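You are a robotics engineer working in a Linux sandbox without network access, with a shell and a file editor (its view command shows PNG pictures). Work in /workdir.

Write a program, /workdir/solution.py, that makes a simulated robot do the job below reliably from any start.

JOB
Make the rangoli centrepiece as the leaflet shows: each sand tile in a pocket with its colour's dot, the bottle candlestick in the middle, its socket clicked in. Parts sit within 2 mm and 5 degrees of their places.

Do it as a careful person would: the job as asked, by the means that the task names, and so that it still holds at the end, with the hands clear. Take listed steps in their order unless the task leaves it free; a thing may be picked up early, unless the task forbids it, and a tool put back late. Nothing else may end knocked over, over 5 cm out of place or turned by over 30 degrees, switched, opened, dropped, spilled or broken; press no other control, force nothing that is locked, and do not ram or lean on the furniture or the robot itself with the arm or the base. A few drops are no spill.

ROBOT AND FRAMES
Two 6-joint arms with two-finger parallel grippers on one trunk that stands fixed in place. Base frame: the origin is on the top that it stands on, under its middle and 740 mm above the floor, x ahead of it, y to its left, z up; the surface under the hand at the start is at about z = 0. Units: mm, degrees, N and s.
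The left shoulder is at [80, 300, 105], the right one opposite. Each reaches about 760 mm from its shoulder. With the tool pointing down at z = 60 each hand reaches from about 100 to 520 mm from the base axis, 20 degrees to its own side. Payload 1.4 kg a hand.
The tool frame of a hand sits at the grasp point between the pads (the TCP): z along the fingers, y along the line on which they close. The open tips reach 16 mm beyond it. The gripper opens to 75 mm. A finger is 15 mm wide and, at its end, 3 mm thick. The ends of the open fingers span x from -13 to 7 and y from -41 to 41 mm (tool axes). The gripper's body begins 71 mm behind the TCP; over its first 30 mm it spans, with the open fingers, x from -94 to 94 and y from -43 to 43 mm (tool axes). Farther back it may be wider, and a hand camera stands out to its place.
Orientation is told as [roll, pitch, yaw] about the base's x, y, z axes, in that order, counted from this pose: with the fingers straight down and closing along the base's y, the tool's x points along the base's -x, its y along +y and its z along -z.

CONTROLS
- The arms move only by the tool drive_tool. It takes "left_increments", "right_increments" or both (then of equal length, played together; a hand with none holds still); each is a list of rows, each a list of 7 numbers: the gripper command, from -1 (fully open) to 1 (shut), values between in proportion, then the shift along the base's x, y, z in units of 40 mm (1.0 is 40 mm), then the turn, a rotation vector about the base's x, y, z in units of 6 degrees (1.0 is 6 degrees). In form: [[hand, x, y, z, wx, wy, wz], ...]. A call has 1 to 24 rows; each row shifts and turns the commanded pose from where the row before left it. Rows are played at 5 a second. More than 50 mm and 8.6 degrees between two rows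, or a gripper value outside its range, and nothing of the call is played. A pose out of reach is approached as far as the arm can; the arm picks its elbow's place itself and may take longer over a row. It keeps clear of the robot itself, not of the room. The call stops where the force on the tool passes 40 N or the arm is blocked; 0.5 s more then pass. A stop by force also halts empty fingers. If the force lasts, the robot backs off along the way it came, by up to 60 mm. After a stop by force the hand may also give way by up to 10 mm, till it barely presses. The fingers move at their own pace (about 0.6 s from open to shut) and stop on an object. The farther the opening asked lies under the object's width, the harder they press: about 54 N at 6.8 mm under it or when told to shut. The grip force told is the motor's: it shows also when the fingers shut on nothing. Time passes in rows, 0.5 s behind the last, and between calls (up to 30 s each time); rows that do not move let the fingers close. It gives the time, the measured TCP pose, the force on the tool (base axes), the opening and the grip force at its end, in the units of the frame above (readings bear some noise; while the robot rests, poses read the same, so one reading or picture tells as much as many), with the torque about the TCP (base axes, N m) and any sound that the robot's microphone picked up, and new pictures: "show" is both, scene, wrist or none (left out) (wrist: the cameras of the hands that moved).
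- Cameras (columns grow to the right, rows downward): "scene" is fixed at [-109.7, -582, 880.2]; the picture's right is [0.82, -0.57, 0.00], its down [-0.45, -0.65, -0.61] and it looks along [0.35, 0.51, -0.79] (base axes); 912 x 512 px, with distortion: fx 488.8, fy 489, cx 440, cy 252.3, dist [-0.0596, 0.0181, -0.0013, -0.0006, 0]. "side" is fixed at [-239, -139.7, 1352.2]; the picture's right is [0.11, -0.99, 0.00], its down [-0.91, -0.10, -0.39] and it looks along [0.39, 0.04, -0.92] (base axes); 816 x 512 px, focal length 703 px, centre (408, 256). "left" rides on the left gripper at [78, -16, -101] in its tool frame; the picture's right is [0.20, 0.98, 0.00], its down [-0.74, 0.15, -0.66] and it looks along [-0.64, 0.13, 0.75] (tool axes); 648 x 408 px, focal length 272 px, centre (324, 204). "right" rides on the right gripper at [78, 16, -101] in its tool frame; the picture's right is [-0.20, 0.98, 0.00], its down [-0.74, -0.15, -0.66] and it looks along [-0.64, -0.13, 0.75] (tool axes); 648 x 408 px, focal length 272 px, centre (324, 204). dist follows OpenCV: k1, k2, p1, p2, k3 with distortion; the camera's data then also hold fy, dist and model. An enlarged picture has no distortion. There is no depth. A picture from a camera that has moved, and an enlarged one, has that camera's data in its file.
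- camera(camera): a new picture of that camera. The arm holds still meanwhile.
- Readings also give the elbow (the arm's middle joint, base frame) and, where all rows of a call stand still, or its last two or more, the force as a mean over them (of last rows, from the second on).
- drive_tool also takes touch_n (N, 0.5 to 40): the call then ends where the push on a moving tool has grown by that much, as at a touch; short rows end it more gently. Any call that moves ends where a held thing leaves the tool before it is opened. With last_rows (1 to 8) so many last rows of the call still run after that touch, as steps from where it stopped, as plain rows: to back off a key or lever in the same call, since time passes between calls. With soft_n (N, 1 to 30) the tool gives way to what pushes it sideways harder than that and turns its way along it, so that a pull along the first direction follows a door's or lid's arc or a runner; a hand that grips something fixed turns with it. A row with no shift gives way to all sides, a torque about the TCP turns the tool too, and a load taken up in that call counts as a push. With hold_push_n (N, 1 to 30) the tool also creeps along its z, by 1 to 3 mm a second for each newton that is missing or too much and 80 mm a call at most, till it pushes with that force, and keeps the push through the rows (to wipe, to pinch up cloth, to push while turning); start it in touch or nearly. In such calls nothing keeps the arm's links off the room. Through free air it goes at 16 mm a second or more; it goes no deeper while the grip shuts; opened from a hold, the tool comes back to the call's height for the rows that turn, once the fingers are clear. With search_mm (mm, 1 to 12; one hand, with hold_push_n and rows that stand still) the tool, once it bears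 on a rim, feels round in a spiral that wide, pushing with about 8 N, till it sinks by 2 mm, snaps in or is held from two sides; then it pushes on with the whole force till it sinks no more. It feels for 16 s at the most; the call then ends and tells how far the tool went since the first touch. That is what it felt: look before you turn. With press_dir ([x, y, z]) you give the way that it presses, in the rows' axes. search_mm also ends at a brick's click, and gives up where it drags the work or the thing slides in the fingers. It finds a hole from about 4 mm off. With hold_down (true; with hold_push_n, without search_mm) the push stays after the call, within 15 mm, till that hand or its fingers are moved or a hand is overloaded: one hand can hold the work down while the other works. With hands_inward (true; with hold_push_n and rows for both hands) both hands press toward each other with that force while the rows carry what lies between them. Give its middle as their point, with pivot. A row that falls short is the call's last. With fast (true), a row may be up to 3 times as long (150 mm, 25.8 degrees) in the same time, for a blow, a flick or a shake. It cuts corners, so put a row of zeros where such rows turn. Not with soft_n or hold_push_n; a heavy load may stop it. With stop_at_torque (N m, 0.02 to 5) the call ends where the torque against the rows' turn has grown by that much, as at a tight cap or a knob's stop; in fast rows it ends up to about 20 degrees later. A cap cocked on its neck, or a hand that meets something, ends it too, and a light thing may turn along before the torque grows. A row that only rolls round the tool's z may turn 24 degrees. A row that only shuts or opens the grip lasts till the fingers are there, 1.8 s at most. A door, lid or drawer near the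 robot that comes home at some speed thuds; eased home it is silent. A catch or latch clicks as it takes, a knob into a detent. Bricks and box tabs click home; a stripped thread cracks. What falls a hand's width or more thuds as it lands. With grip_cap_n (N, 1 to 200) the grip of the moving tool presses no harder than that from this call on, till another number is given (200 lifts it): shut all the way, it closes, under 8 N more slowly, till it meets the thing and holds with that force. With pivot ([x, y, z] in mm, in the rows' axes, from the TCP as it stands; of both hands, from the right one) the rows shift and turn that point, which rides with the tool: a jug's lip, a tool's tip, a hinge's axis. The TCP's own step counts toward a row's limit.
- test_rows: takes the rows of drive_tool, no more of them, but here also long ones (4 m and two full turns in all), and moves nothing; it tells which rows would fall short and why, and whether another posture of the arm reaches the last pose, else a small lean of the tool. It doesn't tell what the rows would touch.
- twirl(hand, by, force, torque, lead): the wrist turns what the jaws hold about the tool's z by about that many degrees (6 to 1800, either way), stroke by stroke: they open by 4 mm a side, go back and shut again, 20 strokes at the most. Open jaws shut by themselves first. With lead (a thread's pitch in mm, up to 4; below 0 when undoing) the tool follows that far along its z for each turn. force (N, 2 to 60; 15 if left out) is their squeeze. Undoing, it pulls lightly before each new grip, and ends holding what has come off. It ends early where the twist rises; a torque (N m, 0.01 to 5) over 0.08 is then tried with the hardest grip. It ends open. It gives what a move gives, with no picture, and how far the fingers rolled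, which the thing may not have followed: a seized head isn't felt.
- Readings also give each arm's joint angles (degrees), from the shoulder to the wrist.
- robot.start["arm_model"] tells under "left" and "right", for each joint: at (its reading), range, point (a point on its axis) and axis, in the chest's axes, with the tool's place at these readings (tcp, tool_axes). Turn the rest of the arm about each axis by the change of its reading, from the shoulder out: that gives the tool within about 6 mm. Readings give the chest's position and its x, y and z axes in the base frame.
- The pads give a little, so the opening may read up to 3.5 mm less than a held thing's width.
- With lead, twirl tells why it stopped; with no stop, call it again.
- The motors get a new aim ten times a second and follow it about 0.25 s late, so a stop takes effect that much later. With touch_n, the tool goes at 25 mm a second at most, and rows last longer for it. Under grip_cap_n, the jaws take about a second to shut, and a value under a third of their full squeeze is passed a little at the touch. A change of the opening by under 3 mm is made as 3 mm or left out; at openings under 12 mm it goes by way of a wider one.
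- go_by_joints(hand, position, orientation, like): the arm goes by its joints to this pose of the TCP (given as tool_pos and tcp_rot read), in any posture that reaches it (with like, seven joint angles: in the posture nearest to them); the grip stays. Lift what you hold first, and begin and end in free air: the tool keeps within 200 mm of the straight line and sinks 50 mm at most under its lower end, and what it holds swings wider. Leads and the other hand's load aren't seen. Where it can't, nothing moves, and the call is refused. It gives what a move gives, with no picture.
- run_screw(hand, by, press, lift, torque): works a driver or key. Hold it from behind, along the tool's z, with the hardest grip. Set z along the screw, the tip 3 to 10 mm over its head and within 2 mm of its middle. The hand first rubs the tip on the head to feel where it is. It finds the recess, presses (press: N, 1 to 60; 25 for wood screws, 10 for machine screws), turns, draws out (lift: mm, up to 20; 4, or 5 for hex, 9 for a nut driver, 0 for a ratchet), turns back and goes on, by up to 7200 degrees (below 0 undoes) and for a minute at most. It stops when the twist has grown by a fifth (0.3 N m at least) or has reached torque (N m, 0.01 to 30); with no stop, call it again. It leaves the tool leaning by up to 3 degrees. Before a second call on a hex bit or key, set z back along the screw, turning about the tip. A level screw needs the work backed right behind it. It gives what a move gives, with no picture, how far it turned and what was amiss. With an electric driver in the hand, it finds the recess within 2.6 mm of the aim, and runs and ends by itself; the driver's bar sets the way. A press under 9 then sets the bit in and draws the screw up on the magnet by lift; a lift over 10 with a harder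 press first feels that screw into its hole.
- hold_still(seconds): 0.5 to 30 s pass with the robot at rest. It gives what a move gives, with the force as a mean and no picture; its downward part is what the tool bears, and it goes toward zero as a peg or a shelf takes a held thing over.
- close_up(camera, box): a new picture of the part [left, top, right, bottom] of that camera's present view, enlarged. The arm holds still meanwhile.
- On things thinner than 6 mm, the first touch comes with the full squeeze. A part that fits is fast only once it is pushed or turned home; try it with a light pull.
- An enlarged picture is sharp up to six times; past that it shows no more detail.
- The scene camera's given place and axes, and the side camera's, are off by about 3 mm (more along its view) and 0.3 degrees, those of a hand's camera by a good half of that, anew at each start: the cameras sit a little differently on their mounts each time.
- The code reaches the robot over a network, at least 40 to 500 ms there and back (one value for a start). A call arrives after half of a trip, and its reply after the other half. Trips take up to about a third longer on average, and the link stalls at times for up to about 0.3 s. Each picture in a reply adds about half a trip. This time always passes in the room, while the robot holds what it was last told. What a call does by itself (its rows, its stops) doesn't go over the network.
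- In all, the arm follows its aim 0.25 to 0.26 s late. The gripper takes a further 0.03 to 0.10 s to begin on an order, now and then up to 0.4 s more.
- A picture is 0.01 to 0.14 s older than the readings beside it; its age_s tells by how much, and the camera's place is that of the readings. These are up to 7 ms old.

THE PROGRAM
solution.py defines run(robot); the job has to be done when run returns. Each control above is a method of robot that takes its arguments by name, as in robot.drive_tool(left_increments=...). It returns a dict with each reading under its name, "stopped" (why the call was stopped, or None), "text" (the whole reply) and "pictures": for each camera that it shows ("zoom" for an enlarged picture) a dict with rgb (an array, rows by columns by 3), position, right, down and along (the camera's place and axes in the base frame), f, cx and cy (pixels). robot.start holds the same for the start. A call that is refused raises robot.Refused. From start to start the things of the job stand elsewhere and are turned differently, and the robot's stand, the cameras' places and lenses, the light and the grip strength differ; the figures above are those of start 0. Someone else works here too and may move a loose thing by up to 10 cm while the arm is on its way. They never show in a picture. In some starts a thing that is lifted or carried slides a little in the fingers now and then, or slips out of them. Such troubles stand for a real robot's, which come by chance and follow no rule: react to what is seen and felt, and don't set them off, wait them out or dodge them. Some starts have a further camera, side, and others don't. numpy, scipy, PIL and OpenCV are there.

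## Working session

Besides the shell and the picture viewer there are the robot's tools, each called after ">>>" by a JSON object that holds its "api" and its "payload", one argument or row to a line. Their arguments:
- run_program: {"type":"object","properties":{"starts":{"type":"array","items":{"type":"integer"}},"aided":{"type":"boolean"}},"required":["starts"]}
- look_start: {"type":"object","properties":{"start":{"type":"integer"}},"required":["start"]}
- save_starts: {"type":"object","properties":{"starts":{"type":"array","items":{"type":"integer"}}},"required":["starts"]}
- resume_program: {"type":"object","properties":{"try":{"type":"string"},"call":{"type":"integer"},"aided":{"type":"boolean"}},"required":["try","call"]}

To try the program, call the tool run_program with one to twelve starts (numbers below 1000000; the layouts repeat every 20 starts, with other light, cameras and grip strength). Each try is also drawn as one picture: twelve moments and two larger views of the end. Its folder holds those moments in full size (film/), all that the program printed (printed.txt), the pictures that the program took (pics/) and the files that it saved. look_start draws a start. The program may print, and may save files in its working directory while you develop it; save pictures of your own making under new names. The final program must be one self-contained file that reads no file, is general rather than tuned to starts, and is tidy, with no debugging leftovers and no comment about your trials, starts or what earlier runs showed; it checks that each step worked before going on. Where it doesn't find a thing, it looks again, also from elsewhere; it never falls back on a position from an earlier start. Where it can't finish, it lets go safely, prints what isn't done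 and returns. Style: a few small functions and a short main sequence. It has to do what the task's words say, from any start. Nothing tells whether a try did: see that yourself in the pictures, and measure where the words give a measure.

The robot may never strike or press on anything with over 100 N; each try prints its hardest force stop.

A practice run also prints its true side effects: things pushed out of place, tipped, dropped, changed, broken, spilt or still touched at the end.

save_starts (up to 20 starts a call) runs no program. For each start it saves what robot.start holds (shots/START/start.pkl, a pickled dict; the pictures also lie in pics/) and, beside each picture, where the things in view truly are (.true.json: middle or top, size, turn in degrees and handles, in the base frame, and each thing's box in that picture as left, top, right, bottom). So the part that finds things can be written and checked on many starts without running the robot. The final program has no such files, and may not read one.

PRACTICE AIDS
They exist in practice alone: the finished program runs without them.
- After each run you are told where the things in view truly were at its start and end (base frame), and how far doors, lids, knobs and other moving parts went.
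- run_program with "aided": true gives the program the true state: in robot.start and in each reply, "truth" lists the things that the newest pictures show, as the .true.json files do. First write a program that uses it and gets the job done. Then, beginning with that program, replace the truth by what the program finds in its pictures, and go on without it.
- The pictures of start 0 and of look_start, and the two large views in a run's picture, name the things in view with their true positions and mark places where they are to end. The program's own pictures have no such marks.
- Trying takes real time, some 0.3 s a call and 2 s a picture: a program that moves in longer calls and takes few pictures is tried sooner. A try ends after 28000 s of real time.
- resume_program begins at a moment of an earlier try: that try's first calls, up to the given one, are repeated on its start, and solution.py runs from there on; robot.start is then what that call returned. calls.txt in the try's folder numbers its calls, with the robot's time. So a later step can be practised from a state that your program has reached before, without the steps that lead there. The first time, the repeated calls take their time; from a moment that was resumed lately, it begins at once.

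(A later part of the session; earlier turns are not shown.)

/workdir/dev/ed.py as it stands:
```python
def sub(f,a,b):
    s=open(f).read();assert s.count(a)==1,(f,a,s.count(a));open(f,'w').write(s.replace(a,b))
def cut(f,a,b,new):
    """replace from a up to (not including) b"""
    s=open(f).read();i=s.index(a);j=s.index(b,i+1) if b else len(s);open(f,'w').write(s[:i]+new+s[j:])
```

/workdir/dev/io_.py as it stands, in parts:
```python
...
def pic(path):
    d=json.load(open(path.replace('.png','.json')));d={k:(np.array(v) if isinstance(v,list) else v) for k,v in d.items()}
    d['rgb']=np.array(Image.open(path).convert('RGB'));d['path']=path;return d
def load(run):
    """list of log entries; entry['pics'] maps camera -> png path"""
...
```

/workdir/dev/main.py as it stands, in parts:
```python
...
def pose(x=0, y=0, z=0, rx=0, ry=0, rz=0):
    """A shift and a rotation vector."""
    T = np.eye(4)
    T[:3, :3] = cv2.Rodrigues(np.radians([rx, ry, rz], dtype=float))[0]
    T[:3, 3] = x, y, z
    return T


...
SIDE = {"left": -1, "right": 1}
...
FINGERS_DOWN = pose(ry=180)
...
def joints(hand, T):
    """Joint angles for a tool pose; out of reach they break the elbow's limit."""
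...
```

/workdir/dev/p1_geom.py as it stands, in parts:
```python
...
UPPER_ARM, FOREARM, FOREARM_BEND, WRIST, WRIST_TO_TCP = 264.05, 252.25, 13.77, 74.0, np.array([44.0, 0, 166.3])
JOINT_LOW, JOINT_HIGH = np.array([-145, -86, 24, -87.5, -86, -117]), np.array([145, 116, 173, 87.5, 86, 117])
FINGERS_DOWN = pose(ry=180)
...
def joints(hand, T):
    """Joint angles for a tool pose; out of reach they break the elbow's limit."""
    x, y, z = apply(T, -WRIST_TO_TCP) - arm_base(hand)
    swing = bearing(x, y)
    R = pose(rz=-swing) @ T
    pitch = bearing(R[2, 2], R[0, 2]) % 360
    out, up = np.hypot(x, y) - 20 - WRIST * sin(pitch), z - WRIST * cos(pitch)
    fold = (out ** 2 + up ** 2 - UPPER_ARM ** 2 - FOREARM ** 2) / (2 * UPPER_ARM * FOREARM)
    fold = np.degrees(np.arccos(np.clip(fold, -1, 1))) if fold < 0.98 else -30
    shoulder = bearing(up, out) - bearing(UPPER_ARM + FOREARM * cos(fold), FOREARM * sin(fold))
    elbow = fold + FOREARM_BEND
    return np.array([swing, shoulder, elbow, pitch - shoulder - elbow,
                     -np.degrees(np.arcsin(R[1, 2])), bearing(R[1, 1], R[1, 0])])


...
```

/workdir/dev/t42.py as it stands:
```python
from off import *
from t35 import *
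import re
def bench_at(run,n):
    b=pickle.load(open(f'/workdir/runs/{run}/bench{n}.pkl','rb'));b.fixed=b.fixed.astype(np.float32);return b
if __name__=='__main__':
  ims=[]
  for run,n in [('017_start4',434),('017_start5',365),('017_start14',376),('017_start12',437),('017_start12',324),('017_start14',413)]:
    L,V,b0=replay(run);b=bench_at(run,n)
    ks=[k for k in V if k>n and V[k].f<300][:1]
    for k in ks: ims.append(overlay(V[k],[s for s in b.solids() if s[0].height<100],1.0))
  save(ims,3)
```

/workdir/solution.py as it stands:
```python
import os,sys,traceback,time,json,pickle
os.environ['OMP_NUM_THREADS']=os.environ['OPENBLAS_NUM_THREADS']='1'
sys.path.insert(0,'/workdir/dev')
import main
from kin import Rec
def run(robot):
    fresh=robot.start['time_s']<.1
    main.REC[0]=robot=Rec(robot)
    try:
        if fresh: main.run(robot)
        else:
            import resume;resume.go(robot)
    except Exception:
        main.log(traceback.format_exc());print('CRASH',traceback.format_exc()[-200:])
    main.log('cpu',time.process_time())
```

```bash
cd /workdir/dev; python - <<'E'
from off import *
for run,a,b in (('032_start30',180,188),('032_start2050',211,216),('027_start2010',168,176)):
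    L=load(run)
    for e in L:
        if a<=e['n']<=b:
            r=e['r']
            for h in SIDE:
                if h+'_tool_pos' in r and (h=='left')==(run!='027_start2010'):
                    rx,ry,rz=r[h+'_tcp_rot'];T=pose(*r[h+'_tool_pos'],rz=rz)@pose(ry=ry)@pose(rx=rx)@FINGERS_DOWN
                    print(run,e['n'],r.get('time_s'),r[h+'_tool_pos'],r.get(h+'_joint angles'),joints(h,T),r[h+'_force'],r.get('stopped'))
            for c,f in e['pics'].items(): p=pic(f);print('   pic',c,p['position'],p.get('age_s'))
E
grep -A12 "^\[158\]" ../runs/027_start2010/notes.txt | cut -c1-170
```

```text
032_start30 180 364.6 [267.0, 259.1, 34.7] [9.1, -20.9, 0.0, 142.3, 39.7, 78.6, -36.0] [ -9.09 -20.97 142.34  39.69  11.46  36.03] [-0.6, 0.0, 0.2] None
032_start30 181 366.4 [267.2, 259.0, 51.8] [9.2, -22.1, 0.0, 139.0, 44.2, 78.6, -35.8] [ -9.18 -22.07 138.96  44.22  11.34  35.87] [1.1, 0.0, -2.5] None
032_start30 182 372.0 [330.4, -165.7, 75.1] [60.8, 61.0, 0.0, 23.9, 74.7, 100.8, 31.5] [-60.76  80.59 -16.23  95.33 -10.77 -31.52] [-4.2, 6.0, -1.6] None
032_start30 183 372.9 [330.4, -165.8, 75.2] [60.8, 61.0, 0.0, 23.9, 74.7, 100.8, 31.5] [-60.77  80.58 -16.23  95.34 -10.77 -31.53] [-2.4, 4.6, -2.6] None
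   pic zoom [ 226.1 -126.8  139.3] 0.084
   pic left [ 226.1 -126.8  139.3] 0.084
032_start30 186 374.4 [330.4, -165.8, 75.2] [60.8, 61.0, 0.0, 23.9, 74.7, 100.8, 31.5] [-60.78  80.57 -16.23  95.26 -10.83 -31.53] [-2.2, 3.5, -0.3] None
032_start30 187 378.7 [429.9, -73.9, 51.0] [45.5, 50.7, 0.0, 48.9, 58.3, 93.2, 9.4] [-45.55  50.79  48.82  58.41  -3.22  -9.4 ] [0.5, -0.3, 0.0] None
   pic zoom [331.7 -22.4 116.3] 0.09
032_start2050 211 418.3 [330.5, -162.4, 74.8] [60.6, 57.6, 0.0, 30.6, 71.3, 101.1, 32.2] [-60.64  57.6   30.58  71.33 -11.11 -32.2 ] [-4.5, 9.1, -2.8] None
032_start2050 212 419.7 [330.6, -162.4, 75.0] [60.6, 57.6, 0.0, 30.6, 71.3, 101.1, 32.2] [-60.63  57.68  30.39  71.44 -11.11 -32.19] [-2.5, 3.6, -1.7] None
   pic zoom [ 224.7 -124.7  138.8] 0.121
   pic left [ 224.7 -124.7  138.8] 0.115
032_start2050 215 421.5 [328.5, -165.7, 62.5] [60.9, 58.9, 0.0, 30.9, 70.4, 100.9, 32.4] [-60.9   58.66  31.31  70.22 -10.84 -32.4 ] [-2.3, 4.6, -1.2] None
032_start2050 216 422.7 [328.9, -164.0, 61.3] [60.8, 58.6, 0.0, 31.7, 70.2, 100.9, 32.4] [-60.79  58.38  32.06  70.   -10.87 -32.35] [-3.0, 5.0, -1.4] None
027_start2010 168 387.7 [462.1, -12.8, 20.9] [35.8, 47.9, 0.0, 60.1, 55.4, 91.2, 1.1] [35.82 47.84 60.15 55.33  1.12  1.07] [-0.1, 0.3, -1.7] None
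027_start2010 169 389.4 [462.3, -12.6, 21.7] [35.9, 47.9, 0.0, 59.8, 55.7, 91.2, 1.1] [35.86 47.91 59.84 55.57  1.23  1.11] [-2.3, -2.2, 0.4] None
027_start2010 170 391.2 [460.7, -12.3, 38.4] [36.0, 47.6, 0.0, 56.5, 59.3, 91.2, 1.1] [35.99 47.62 56.53 59.37  1.24  1.14] [0.4, -0.2, -1.9] None
027_start2010 171 395.2 [326.7, -169.4, 62.0] [29.2, 5.1, 0.0, 112.8, 53.8, 107.2, 52.2] [ 29.21   5.11 112.78  53.82  17.28  52.21] [-2.3, -0.5, 0.1] None
   pic zoom [ 240.1 -106.   131.1] 0.045
   pic right [ 240.1 -106.   131.1] 0.029
027_start2010 174 396.8 [326.7, -169.4, 62.0] [29.2, 5.1, 0.0, 112.7, 53.8, 107.2, 52.2] [ 29.21   5.11 112.78  53.82  17.28  52.21] [-0.7, -0.6, 0.0] None
027_start2010 175 400.7 [406.4, -223.4, 39.1] [15.0, 20.7, 0.0, 98.7, 56.9, 108.9, 66.7] [15.   20.68 98.71 56.95 18.91 66.69] [-0.9, -0.1, 1.1] None
   pic zoom [ 359.8 -125.9  107.8] 0.049
[158] MOVE red petal right [456, 11, 0] -> home [331, -150, 14] 5.3 5 [36, 48, 59, 56, 2, 2] [29, 7, 117, 48, 17, 52]
[163]  at [2.06, -2.57, -1.28, -0.03, -0.09, 0.39] 0.91
[168]  grasp [-0.23, 0.39, -0.46, 0.32, 0.08, 0.04]
[169]  width 28.6
[172]  held [-0.72, 0.48, -0.83, 0.12, -0.35, 0.26] 0.82
[173]  slate [8.58, 9.42, -0.13, 0.04, -0.17, 0.16]
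[173] SLATE MOVED [8.58, 9.42, -0.13, 0.04, -0.17, 0.16]
[173] TROUBLE the slate has been moved 
[176]  held [-0.05, -0.01, 0.04, 0.12, -0.01, -0.02] 0.91
[177]  over [0.42, -1.17, 5.47, 0.09, 0.12, -0.01]
[178]  down [0.39, -0.95, -0.75, 0.1, 0.12, -0.07] [2.3, 0.9, 10.5]
[178]  down [0.39, -0.95, -0.75, 0.1, 0.12, -0.07] [2.3, 0.9, 10.5]
[183]  at [0.62, 0.28, 0.07, -0.12, -0.11, -0.02] 0.94
```

```bash
cd /workdir/dev; grep -n "SLATE\| slate \|cal \|TROUBLE" ../runs/027_start2010/notes.txt | head -24| cut -c1-150; python - <<'E'
from off import *
import collections
# smallest elbow angles seen in readings, per run
for run in sorted(os.listdir('../runs')):
    if run[:3] in('026','027','028','030','032'):
        L=load(run);m=min((e['r'][h+'_joint angles'][3],e['n'],h) for e in L for h in SIDE if h+'_joint angles' in e['r'])
        if m[0]<36: print(run,m)
E
```

```text
1:[67] cal 15 1.8 [1.2, 1.6, 2.1, 11.4]
2:[67] slate [273.36, -110.52, 20.0, 0.0, 0.0, 36.27]
3:[94] cal 25 2.3 [2.2, 2.5, 4.2, 11.5]
4:[94] slate [273.82, -111.66, 20.0, 0.0, 0.0, 36.31]
11:[107]  slate [0.8, 1.27, -0.54, 0.03, 0.05, 0.19]
21:[129]  slate [2.28, 0.69, -0.32, 0.12, -0.1, 0.19]
28:[144] TROUBLE something has been moved 
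30:[149] SLATE MOVED [-6.97, -9.97, -8.36, -0.08, -0.28, -0.26]
39:[173]  slate [8.58, 9.42, -0.13, 0.04, -0.17, 0.16]
40:[173] SLATE MOVED [8.58, 9.42, -0.13, 0.04, -0.17, 0.16]
41:[173] TROUBLE the slate has been moved 
52:[196]  slate [0.52, -0.82, -0.74, 0.05, -0.07, -0.23]
62:[218]  slate [-0.26, 0.98, -0.39, 0.08, -0.01, 0.18]
72:[241]  slate [-0.8, 1.7, -0.07, -0.01, 0.07, 0.14]
91:[284]  slate [0.26, 1.87, -0.29, 0.09, 0.04, 0.29]
101:[305]  slate [0.64, 2.11, -0.58, 0.08, -0.0, 0.3]
106:[316]  slate [-0.82, 1.37, -0.5, 0.08, 0.03, 0.18]
116:[337]  slate [-0.17, -0.02, 0.36, -0.08, -0.09, -0.07]
126:[363]  slate [-0.64, 1.31, -0.39, 0.02, -0.02, 0.24]
136:[387]  slate [-0.78, 1.31, -0.54, 0.08, 0.06, 0.06]
141:[395]  slate [-1.6, 0.71, 0.03, 0.05, -0.02, -0.09]
146:[405]  slate [-1.66, 0.6, -0.03, 0.05, 0.02, -0.07]
151:[415]  slate [-1.65, 0.63, -0.1, 0.06, -0.02, -0.1]
155:[425] TROUBLE the white diamond does not go into its place 
026_start1012 (33.1, 189, 'left')
026_start1047 (29.0, 81, 'left')
026_start1062 (25.0, 434, 'left')
026_start22 (30.8, 425, 'left')
026_start28 (29.9, 239, 'right')
026_start30 (25.0, 409, 'left')
027_start2001 (26.9, 407, 'left')
027_start2002 (34.2, 382, 'left')
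027_start2004 (29.4, 225, 'left')
027_start2006 (31.8, 227, 'right')
027_start2007 (17.8, 376, 'right')
027_start2008 (29.8, 223, 'right')
027_start2009 (24.0, 371, 'left')
027_start2010 (22.2, 148, 'right')
028_start2012 (27.0, 509, 'left')
028_start2013 (30.0, 206, 'left')
028_start2030 (18.2, 539, 'left')
030_start2002 (35.3, 391, 'left')
030_start2010 (28.4, 486, 'left')
030_start2050 (28.6, 243, 'left')
030_start30 (29.0, 202, 'left')
032_start2000 (34.3, 370, 'right')
032_start2002 (33.8, 414, 'left')
032_start2010 (28.4, 208, 'left')
032_start2050 (30.6, 211, 'left')
032_start30 (23.9, 182, 'left')
```

```bash
cd /workdir/dev; cat mc.py; tail -5 mc_a.txt; python - <<'E'
import pickle
s=pickle.load(open('../shots/0/start.pkl','rb'));print([(j['range']) for j in s['arm_model']['left']['joints']] if 'joints' in s['arm_model']['left'] else s['arm_model']['left'])
E
```

```text
"""offline: shuffle parts and plan the whole job"""
from t42 import *
import time,sys,copy
def first_bench(run):
    f=sorted(glob.glob(f'/workdir/runs/{run}/bench*.pkl'),key=lambda f:int(f.split('bench')[-1][:-4]))
    for g in f:
        b=bench_at(run,int(g.split('bench')[-1][:-4]))
        if len(b.parts)==17: return b
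def shuffle(b,rng,p=.5):
    for part in b.parts:
        if part.place or rng.random()>p: continue
        H=cv2.dilate(b.heights([part]),disc(3))
        for _ in range(200):
            T=pose(*(part.T[:2,3]+rng.uniform(-80,80,2)),rz=rng.uniform(0,360));sk=SHAPES[part.kind].skin*[1,1,0]
            h=H[cells(apply(T,np.vstack([sk,sk*.7,sk*.4])))];r=min(norm(T[:2,3]-arm_base(a.hand)[:2]) for a in b.arms)
            if np.ptp(h)==0 and h[0] in(0,6) and 105<r<470 and T[0,3]>130 and b.table[cells(T[:3,3])]:
                part.T=pose(z=h[0])@T;break
def simulate(b,name):
    t=time.time();out=[]
    for a in b.arms: a.q=a.rest;a.tried=[];a.load=None
    for form in STEPS:
        while places:=[p for p in b.open_places() if p.kind.endswith(form)]:
            try:
                if len(out)>40: raise Trouble('LOOP')
                m=b.plan(places);arm,part=m.arm,m.part;arm.opening=m.grasp.opening
                for o in b.arms:
                    if o is not arm and abs(o.q-o.rest).max()>5: route(o,o.rest,Room(b.heights()));o.q=o.rest
                route(arm,arm.angles(m.start@m.grasp.T@STANDOFF),Room(b.heights()))
                b.forget(part);arm.load=part;part.held=inv(m.grasp.T);arm.width=m.grasp.width;arm.q=arm.angles(pose(z=LIFT)@m.start@m.grasp.T)
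                route(arm,arm.angles(pose(z=m.place.slide+LIFT if m.place else LIFT)@m.goal@m.grasp.T),Room(b.heights()))
                arm.load=None;arm.q=arm.angles(m.goal@m.grasp.T@STANDOFF);part.T=m.goal;part.place=m.place;b.parts.append(part)
                if not m.place or m.price>17: out.append(f"{form_of(part.kind)[:2]}{'' if m.place else '*' if m.grasp.exact else '~'}{'' if part.kind.endswith(form) else '!'}{m.price:.0f}")
            except Trouble as e:
                out.append('FAIL '+str(e)+str([F(p.T[:2,3],0) for p in b.parts if not p.place and p.kind.endswith(form)]));b.arms[0].load=b.arms[1].load=None
                pickle.dump(b,open(f'fail_{name}.pkl','wb'));print(name,round(time.time()-t),*out,flush=True);return
    print(name,round(time.time()-t),*out,flush=True)
if __name__=='__main__':
    runs=sorted(r for r in os.listdir('../runs') if r.startswith('018'))
    for seed in range(int(sys.argv[1]),int(sys.argv[2])):
        b=first_bench(runs[seed%len(runs)]);shuffle(b,np.random.default_rng(seed));simulate(b,f'{seed}')
30 44
31 54 pe*10 pe*10 di*13
32 54 di*14 di*23
33 46 di~44
34 47 di25
{'at': [0.24, 24.91, 0.0, 72.54, 82.32, 89.88, 0.29], 'range': [[-148.0, 173.0], [-88.0, 118.0], [0.0, 0.0], [2.0, 175.0], [-88.0, 88.0], [2.0, 178.0], [-118.0, 118.0]], 'point': [[60.0, 300.0, -40.9], [80.0, 299.9, 0.0], [80.0, 299.9, 0.0], [191.2, 299.4, 239.5], [441.9, 298.4, 267.2], [481.7, 298.3, 193.4], [442.3, 298.4, 157.9]], 'axis': [[0.0, 0.0, -1.0], [0.0041, 1.0, 0.0], [0.0, 0.0, 0.0], [0.0041, 1.0, 0.0], [0.0041, 1.0, 0.0], [1.0, -0.0041, 0.0041], [-0.0041, 0.0021, 1.0]], 'slides': [False, False, False, False, False, False, False], 'tcp': [398.9, 298.0, 26.8], 'tool_axes': [[-1.0, -0.0009, -0.0041], [-0.0009, 1.0, -0.0021], [0.0041, -0.0021, -1.0]]}
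```

```bash
cd /workdir/dev; python - <<'E'
from ed import sub
sub('p1_geom.py','''np.degrees(np.arccos(np.clip(fold, -1, 1))) if fold < 0.98 else -30''','''np.degrees(np.arccos(np.clip(fold, -1, 1)))''')
sub('p1_geom.py','''[-145, -86, 24, -87.5''','''[-145, -86, 28, -87.5''')
E
python -c "import off"; grep -n "leeway\|JOINT_LOW" p[0-9]_*.py; cp mc_a.txt mc_a_old.txt; cp mc_b.txt mc_b_old.txt; cat mc_a_old.txt mc_b_old.txt | head -50
(timeout 560 python mc.py 0 10 > mc_a.txt 2>&1 &); timeout 560 python mc.py 20 30 > mc_b.txt 2>&1; cat mc_a.txt mc_b.txt
```

```text
p1_geom.py:79:JOINT_LOW, JOINT_HIGH = np.array([-145, -86, 28, -87.5, -86, -117]), np.array([145, 116, 173, 87.5, 86, 117])
p1_geom.py:112:def leeway(q):
p1_geom.py:114:    return min((q - JOINT_LOW).min(), (JOINT_HIGH - q).min())
p5_arm.py:41:        for _ in range(rounds if leeway(q) > -8 else 0):
p5_arm.py:132:        return [tuple(np.clip(way, JOINT_LOW + 1, JOINT_HIGH - 1)) for way in ways]
p5_arm.py:159:        if (leeway(q) > 4 and arm.crowding(q, room, arm.body()) == (0, 0)
p6_plan.py:42:    if leeway(joints(arm.hand, tool)) < -2:
p6_plan.py:48:        hits, near = arm.crowding(q, room, body) if leeway(q) > 2 else (1, 0)
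p6_plan.py:51:        price += near / 4 + 2 / leeway(q) + abs(q[5]) / 600
24 46 di~36
25 54 pe*13 pe~34 di~33
26 51 pe*11 di25
27 42 pe*14 pe21
28 41 pe23
29 42 pe21
30 44
31 54 pe*10 pe*10 di*13
32 54 di*14 di*23
33 46 di~44
34 47 di25
40 43 pe20
41 51 pe~32 di~44
42 56 pe25 pe~31 di25
43 46 pe21 di*19
44 44 pe*14 pe21
45 45 pe*13
46 47 pe*9 pe22
47 46 pe*28 di*13
48 56 pe20 pe*26 di*21 di~36
49 53 pe*12 pe20
50 38
0 43 pe*30
1 53 pe*13 di~45
2 53 pe*12 di27
3 47
4 46
5 50 pe22 pe30
6 49 pe20 pe~47
7 55 pe*13 di*15
8 53 pe*28 di*24
9 51 di~45
20 50 pe*14
21 54 pe22 pe21 pe~33
22 53 pe*12 pe*12
23 64 pe*11 di*15 di27
24 53 di~38
25 57 pe~35 di~34
26 51 di21
27 58 pe*14 pe*29 di*22
28 46 pe25
29 47 pe22
```

```bash
cd /workdir/dev; cat build.py; python build.py; wc final.py; cp final.py ../solution.py; grep -n "log(\|dump(\|open(\|pickle\|F(\|__import__\|truth" final.py; python -m pyflakes final.py 2>&1 | head; cat p4_find.py
```

```text
import glob,re,sys
src=''.join(open(f).read().rstrip('\n')+'\n' for f in sorted(glob.glob('/workdir/dev/p[1-7]_*.py')))
lines=[l for l in src.split('\n') if not re.match(r'\s*(log|dump)\(',l)]
src=re.sub(r'\n{4,}','\n\n\n','\n'.join(lines))
compile(src,'solution.py','exec')
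assert not re.search(r'[^.\w](log|dump|F)\(',src)
open('/workdir/dev/final.py','w').write(src)
for n,l in enumerate(src.split('\n'),1):
    if len(l)>120: print(n,len(l),l.strip()[:70])
print(src.count('\n'),'lines')
1465 lines
 1465  9473 73560 final.py
240:    i, j = np.nonzero((np.abs(np.log(size[:, None] / DOTS[:, 3])) < 0.4) & (norm(points, axis=1) < 800)[:, None])
485:        best = np.argmax(20 * np.log1p(support).mean(1) - 5 * np.log(strain))
python3.13: No module named pyflakes


# ---------------------------------------------------------------- finding parts by their colours

TABLE_GREEN = np.array([160, 185, 157])
# The colours whose blobs give a part away, the big parts first.
KEYS = [("bottle", "red"), ("bottle", "red yellow brass"), ("dish", "white"), ("ring", "orange"),
        *[(kind, kind.split()[0]) for kind in TILES], ("candle", "cream white"), ("socket", "brass")]


def tints(rgb):
    r, g, b = np.moveaxis(rgb, -1, 0)
    brightness = np.maximum(np.maximum(r, g), b) + 1
    return (2 * g - r - b) / brightness, (r - b) / brightness, brightness


def colour_bits(rgb, slack=0):
    """For each pixel, one bit for each colour that it may have."""
    green, warm, bright = tints(rgb.astype(np.float32))
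    return sum(((green > a - slack) & (green < b + slack) & (warm > c - slack) & (warm < d + slack)
                & (bright > e * (1 - 4 * slack)) & (bright < f * (1 + slack))).astype(np.uint16) << k
               for k, (a, b, c, d, e, f) in enumerate(COLOURS.values()))


def colour_cast(views):
    """The gains that undo a camera's colour cast, from what is bright in the middle of the table."""
    rgb = np.vstack([sample(view.rgb, view.pixels(MAP_POINTS[120:325:3, 150:650:3])).reshape(-1, 3) for view in views])
    bright = rgb.max(1)
    return TABLE_GREEN / np.median(rgb[bright > 0.7 * np.percentile(bright[bright > 0], 90)], axis=0)


def balanced(view):
    """The picture with the table's green brought to the standard."""
    rgb = cv2.GaussianBlur(view.rgb.astype(np.float32), (0, 0), 0.7)
    green, warm, bright = tints(rgb * view.arm.cast)
    table = (green > 0.15) & (warm < 0.35) & (warm < green) & (bright > 95)
    if table.sum() > 1000:
        view.arm.gain = TABLE_GREEN / np.median(rgb[table], axis=0)
    return rgb * view.arm.gain


def outline_of(pixels):
    """The convex outline of the pixels, its area and its middle."""
    hull = cv2.convexHull(np.float32(pixels))
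    m = cv2.moments(hull)
    return hull, m["m00"], np.array([m["m10"], m["m01"]]) / (m["m00"] + 1e-9)


def blobs(view, colours):
    mask = cv2.morphologyEx(view.mask(colours), cv2.MORPH_CLOSE, np.ones((5, 5) if " " in colours else (1, 1)))
    contours = cv2.findContours(cv2.morphologyEx(mask, cv2.MORPH_OPEN, np.ones((3, 3))), cv2.RETR_EXTERNAL,
                                cv2.CHAIN_APPROX_SIMPLE)[0]
    return [outline_of(np.vstack([c[:, 0] + nudge for nudge in product((-0.4, 0.4), repeat=2)])) for c in contours]


def lay_on_blob(view, kind, colours, T, blob):
    """Slide a part, resting as T, under a blob; gives how well their outlines agree and the pose."""
    hull, area, middle = blob
    T, shape = T.copy(), SHAPES[kind]
    height = T[2, 3] + T[2, 2] * shape.height / 2
    T[:2, 3] = view.ground(middle, height)[:2] - T[:2, 2] * shape.height / 2
    for _ in range(3):
        points = shape.patch(T, view.T[:3, 3], colours)
        model, size, centre = outline_of(view.pixels(points)) if len(points) else (None, 0, None)
        if not 0.4 < size / area < 2.5:
            return 0, T
        T[:3, 3] += view.ground(middle, height) - view.ground(centre, height)
    shared = cv2.intersectConvexConvex(hull, model + np.float32(middle - centre))[0]
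    return shared / (area + size - shared), T


def rest_poses(kind):
    return [pose(rz=turn) for turn in range(0, {"petal": 360, "diamond": 180}.get(kind.split()[-1], 1), 12)]


def colour_share(view, kind, T, others=()):
    """The share of the part's coloured faces that show their colour, or None where too little of it is in sight."""
    shape, eye = SHAPES[kind], view.T[:3, 3]
    telling = shape.bits & ~bits_of("wood shade")
    faces = shape.facing(T, eye) & (telling > 0)[:, None]
    points = apply(T, (shape.corners[:-1] + shape.corners[1:] + shape.next[:-1] + shape.next[1:])[faces] / 4)
    weight = np.abs(((eye - points) * (shape.normals[faces] @ T[:3, :3].T)).sum(1))
    clear = in_sight(view, points, [(shape, T), *others])
    if weight[clear].sum() <= 0.5 * weight.sum():
        return None
    x, y = view.pixels(points[clear]).round().astype(int).T
    return np.average(view.colours[y, x] & telling[faces.nonzero()[0]][clear] > 0, weights=weight[clear])


def sightings_of(view, kind, colours, floor):
    """Where the blobs of these colours may be such a part, each with a score up to 1."""
    for blob in blobs(view, colours):
        place = view.ground(blob[2], SHAPES[kind].height / 3)
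        if 80 < blob[1] / view.scale(place) ** 2 < 7000 and floor(place) is not None:
            fits = [lay_on_blob(view, kind, colours, pose(z=floor(place)) @ rest, blob) for rest in rest_poses(kind)]
            agreement, T = max(fits, key=lambda fit: fit[0])
            score = np.sqrt(agreement * (colour_share(view, kind, T) or 0)) if agreement > 0.55 else 0
            if score > 0.62:
                yield SimpleNamespace(kind=kind, T=T, score=score, view=view, spot=blob[2], place=None)


def explains(part, sight):
    """Whether what was sighted is just this part again."""
    outline = outline_of(sight.view.pixels(corners_of(part.kind, part.T)))[0]
    inside = cv2.pointPolygonTest(outline, tuple(sight.spot), True)
    return inside > -2 or norm((middle_of(part) - middle_of(sight))[:2]) < 22


def confirm(sight, views, others):
    """Refine a sighted part's pose; gives how well all pictures that should show it bear it out, up to 1."""
    shape, shares = SHAPES[sight.kind], {view: colour_share(view, sight.kind, sight.T, others) for view in views}
    shown = sorted((view for view in views if shares[view] is not None), key=lambda view: -shares[view])
    if not shown:
        return 0
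    sight.T = fit_edges(shown[:3], shape, sight.T, [4, 4, 0.1, 0.05, 0.05, 4], 3 + shape.height / 25, others)[0]
    better = shown[:(len(shown) * 2 + 2) // 3]
    detail = sum(view.scale(sight.T[:3, 3]) for view in better)
    return np.mean([colour_share(view, sight.kind, sight.T, others) or 0 for view in better]) * min(1, detail) ** 0.5


def middle_of(part):
    return apply(part.T, [0, 0, SHAPES[part.kind].height / 2])


# ---------------------------------------------------------------- a map of heights over the table

CELL, MAP_CORNER, MAP_SIZE = 2, np.array([-200, -800]), np.array([480, 800])
MAP_POINTS = np.insert(np.moveaxis(np.indices(MAP_SIZE), 0, -1) * CELL + MAP_CORNER, 2, 0, axis=-1).astype(np.float32)
# Length and width of each tray, and its holder rings. The tall side with the label is the far one.
TRAYS = [(296, 259, []), (237, 220, [(-1.5, 3), (62.5, -56)])]
TRAY_FLOOR, TRAY_RIM, TRAY_WALL = 6, 12, 42


def cells(points):
    return tuple(np.clip(((points[..., :2] - MAP_CORNER) / CELL + 0.5).astype(int), 0, MAP_SIZE - 1).T)


def height_map(solids):
    """The height of the solids over each cell; what they overhang counts as filled."""
    slices = [apply(T, np.vstack(rings)) for shape, T in solids for rings in zip(shape.corners, shape.corners[1:])]
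    heights = np.zeros(MAP_SIZE, np.float32)
    for points in sorted(slices, key=lambda points: points[:, 2].max()):
        outline = cv2.convexHull(np.column_stack(cells(points)[::-1]).astype(np.int32))
        cv2.fillConvexPoly(heights, outline, float(points[:, 2].max()))
    return heights


def disc(size):
    return cv2.getStructuringElement(cv2.MORPH_ELLIPSE, (size, size))


def convex(mask):
    """The cells within the convex outline of these."""
    filled = np.zeros(MAP_SIZE, np.uint8)
    return cv2.fillConvexPoly(filled, cv2.convexHull(cv2.findNonZero(mask)), 1) if mask.any() else filled


def circle(x, y, radius):
    return np.array(CIRCLE) * radius + [x, y]


def rectangle(x0, x1, y0, y1):
    return [(x0, y0), (x1, y0), (x1, y1), (x0, y1)]


def ever_seen(views, colour):
    """The cells where some picture shows this colour on the table."""
    seen = np.zeros(MAP_SIZE, np.uint8)
    for view in views:
        seen |= sample(cv2.erode(view.mask(colour), None), view.pixels(MAP_POINTS))
    return seen


def find_tray(green, length, width):
    """The place of a rectangle of this size with the table's green round it; its far wall hides the green there."""
    best = []
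    for turn in range(-35, 36):
        x, y, _ = np.moveaxis(apply(pose(rz=-turn), MAP_POINTS[:221, :221] - MAP_POINTS[110, 110]), -1, 0)
        outside = np.maximum(np.abs(x) - length / 2, np.abs(y) - width / 2) - 1.5
        pattern = np.tanh(outside / 2) * (np.abs(outside) < 10) * (x < length / 2)
        fit = cv2.filter2D(green.astype(np.float32), -1, pattern)
        best.append((fit.max(), *MAP_POINTS.reshape(-1, 3)[fit.argmax()], turn))
    return pose(*max(best)[1:4], rz=max(best)[4])


def furniture(green, views):
    """The trays and the robot's own feet, as solids."""
    solids = [(prism(circle(0, 0, 65), 600), pose())]
    for hand in SIDE:
        feet = prism(circle(0, 0, 52), 150), prism(rectangle(-40, 40, -105, 105), 12)
        solids += [(shape, pose(*arm_base(hand)[:2])) for shape in feet]
    for length, width, holders in TRAYS:
        x, y, T = length / 2, width / 2, find_tray(green, length, width)
        wall, middle = prism(rectangle(-2, 2, -y, y), TRAY_WALL), T @ pose(x - 2)
        near = sorted(views, key=lambda view: norm(view.T[:3, 3] - middle[:3, 3]))[:12]
        solids += [(prism(rectangle(-x, x, -y, y), TRAY_FLOOR), T),
                   (wall, fit_edges(near, wall, middle, [2, 1, 0.05, 0.02, 0.02, 0.5], 6)[0]),
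                   (prism(rectangle(-2, 2, -y, y), TRAY_RIM), T @ pose(2 - x))]
        solids += [(prism(rectangle(-x, x, -2, 2), TRAY_RIM), T @ pose(0, side * (y - 2))) for side in (-1, 1)]
        solids += [(prism(circle(0, 0, 15), 18), T @ pose(*at)) for at in holders]
    return solids


def leaflet_heights(views, bare):
    """The leaflet leans back from its lower edge, which is where white begins on cells never seen bare."""
    paper = ever_seen(views, "white") & ~bare & (np.abs(MAP_POINTS[..., 0] - 550) < 130)
    paper = convex(cv2.morphologyEx(paper, cv2.MORPH_OPEN, np.ones((15, 35))))
    return np.minimum(np.maximum.accumulate(paper).cumsum(0) * CELL * 2.1, 300)


class Room:
    """The heights, bare and with ever wider margins round them."""

    def __init__(self, heights):
        self.layers = [heights.astype(np.float32)]
        for size, rise in ((3, 0.5), (7, 6.5), (9, 8), (21, 12)):
            self.layers.append(cv2.dilate(self.layers[-1], disc(size)) + rise)

    def crowding(self, points):
        """How many of the points strike something, and a price for coming near."""
        at = cells(points)
        hits, *near = ((points[:, 2] < layer[at]).sum() for layer in self.layers)
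        return hits, 25 * (near[0] > 0) + np.sqrt(near) @ [3, 1, 0.3, 0.03]
```

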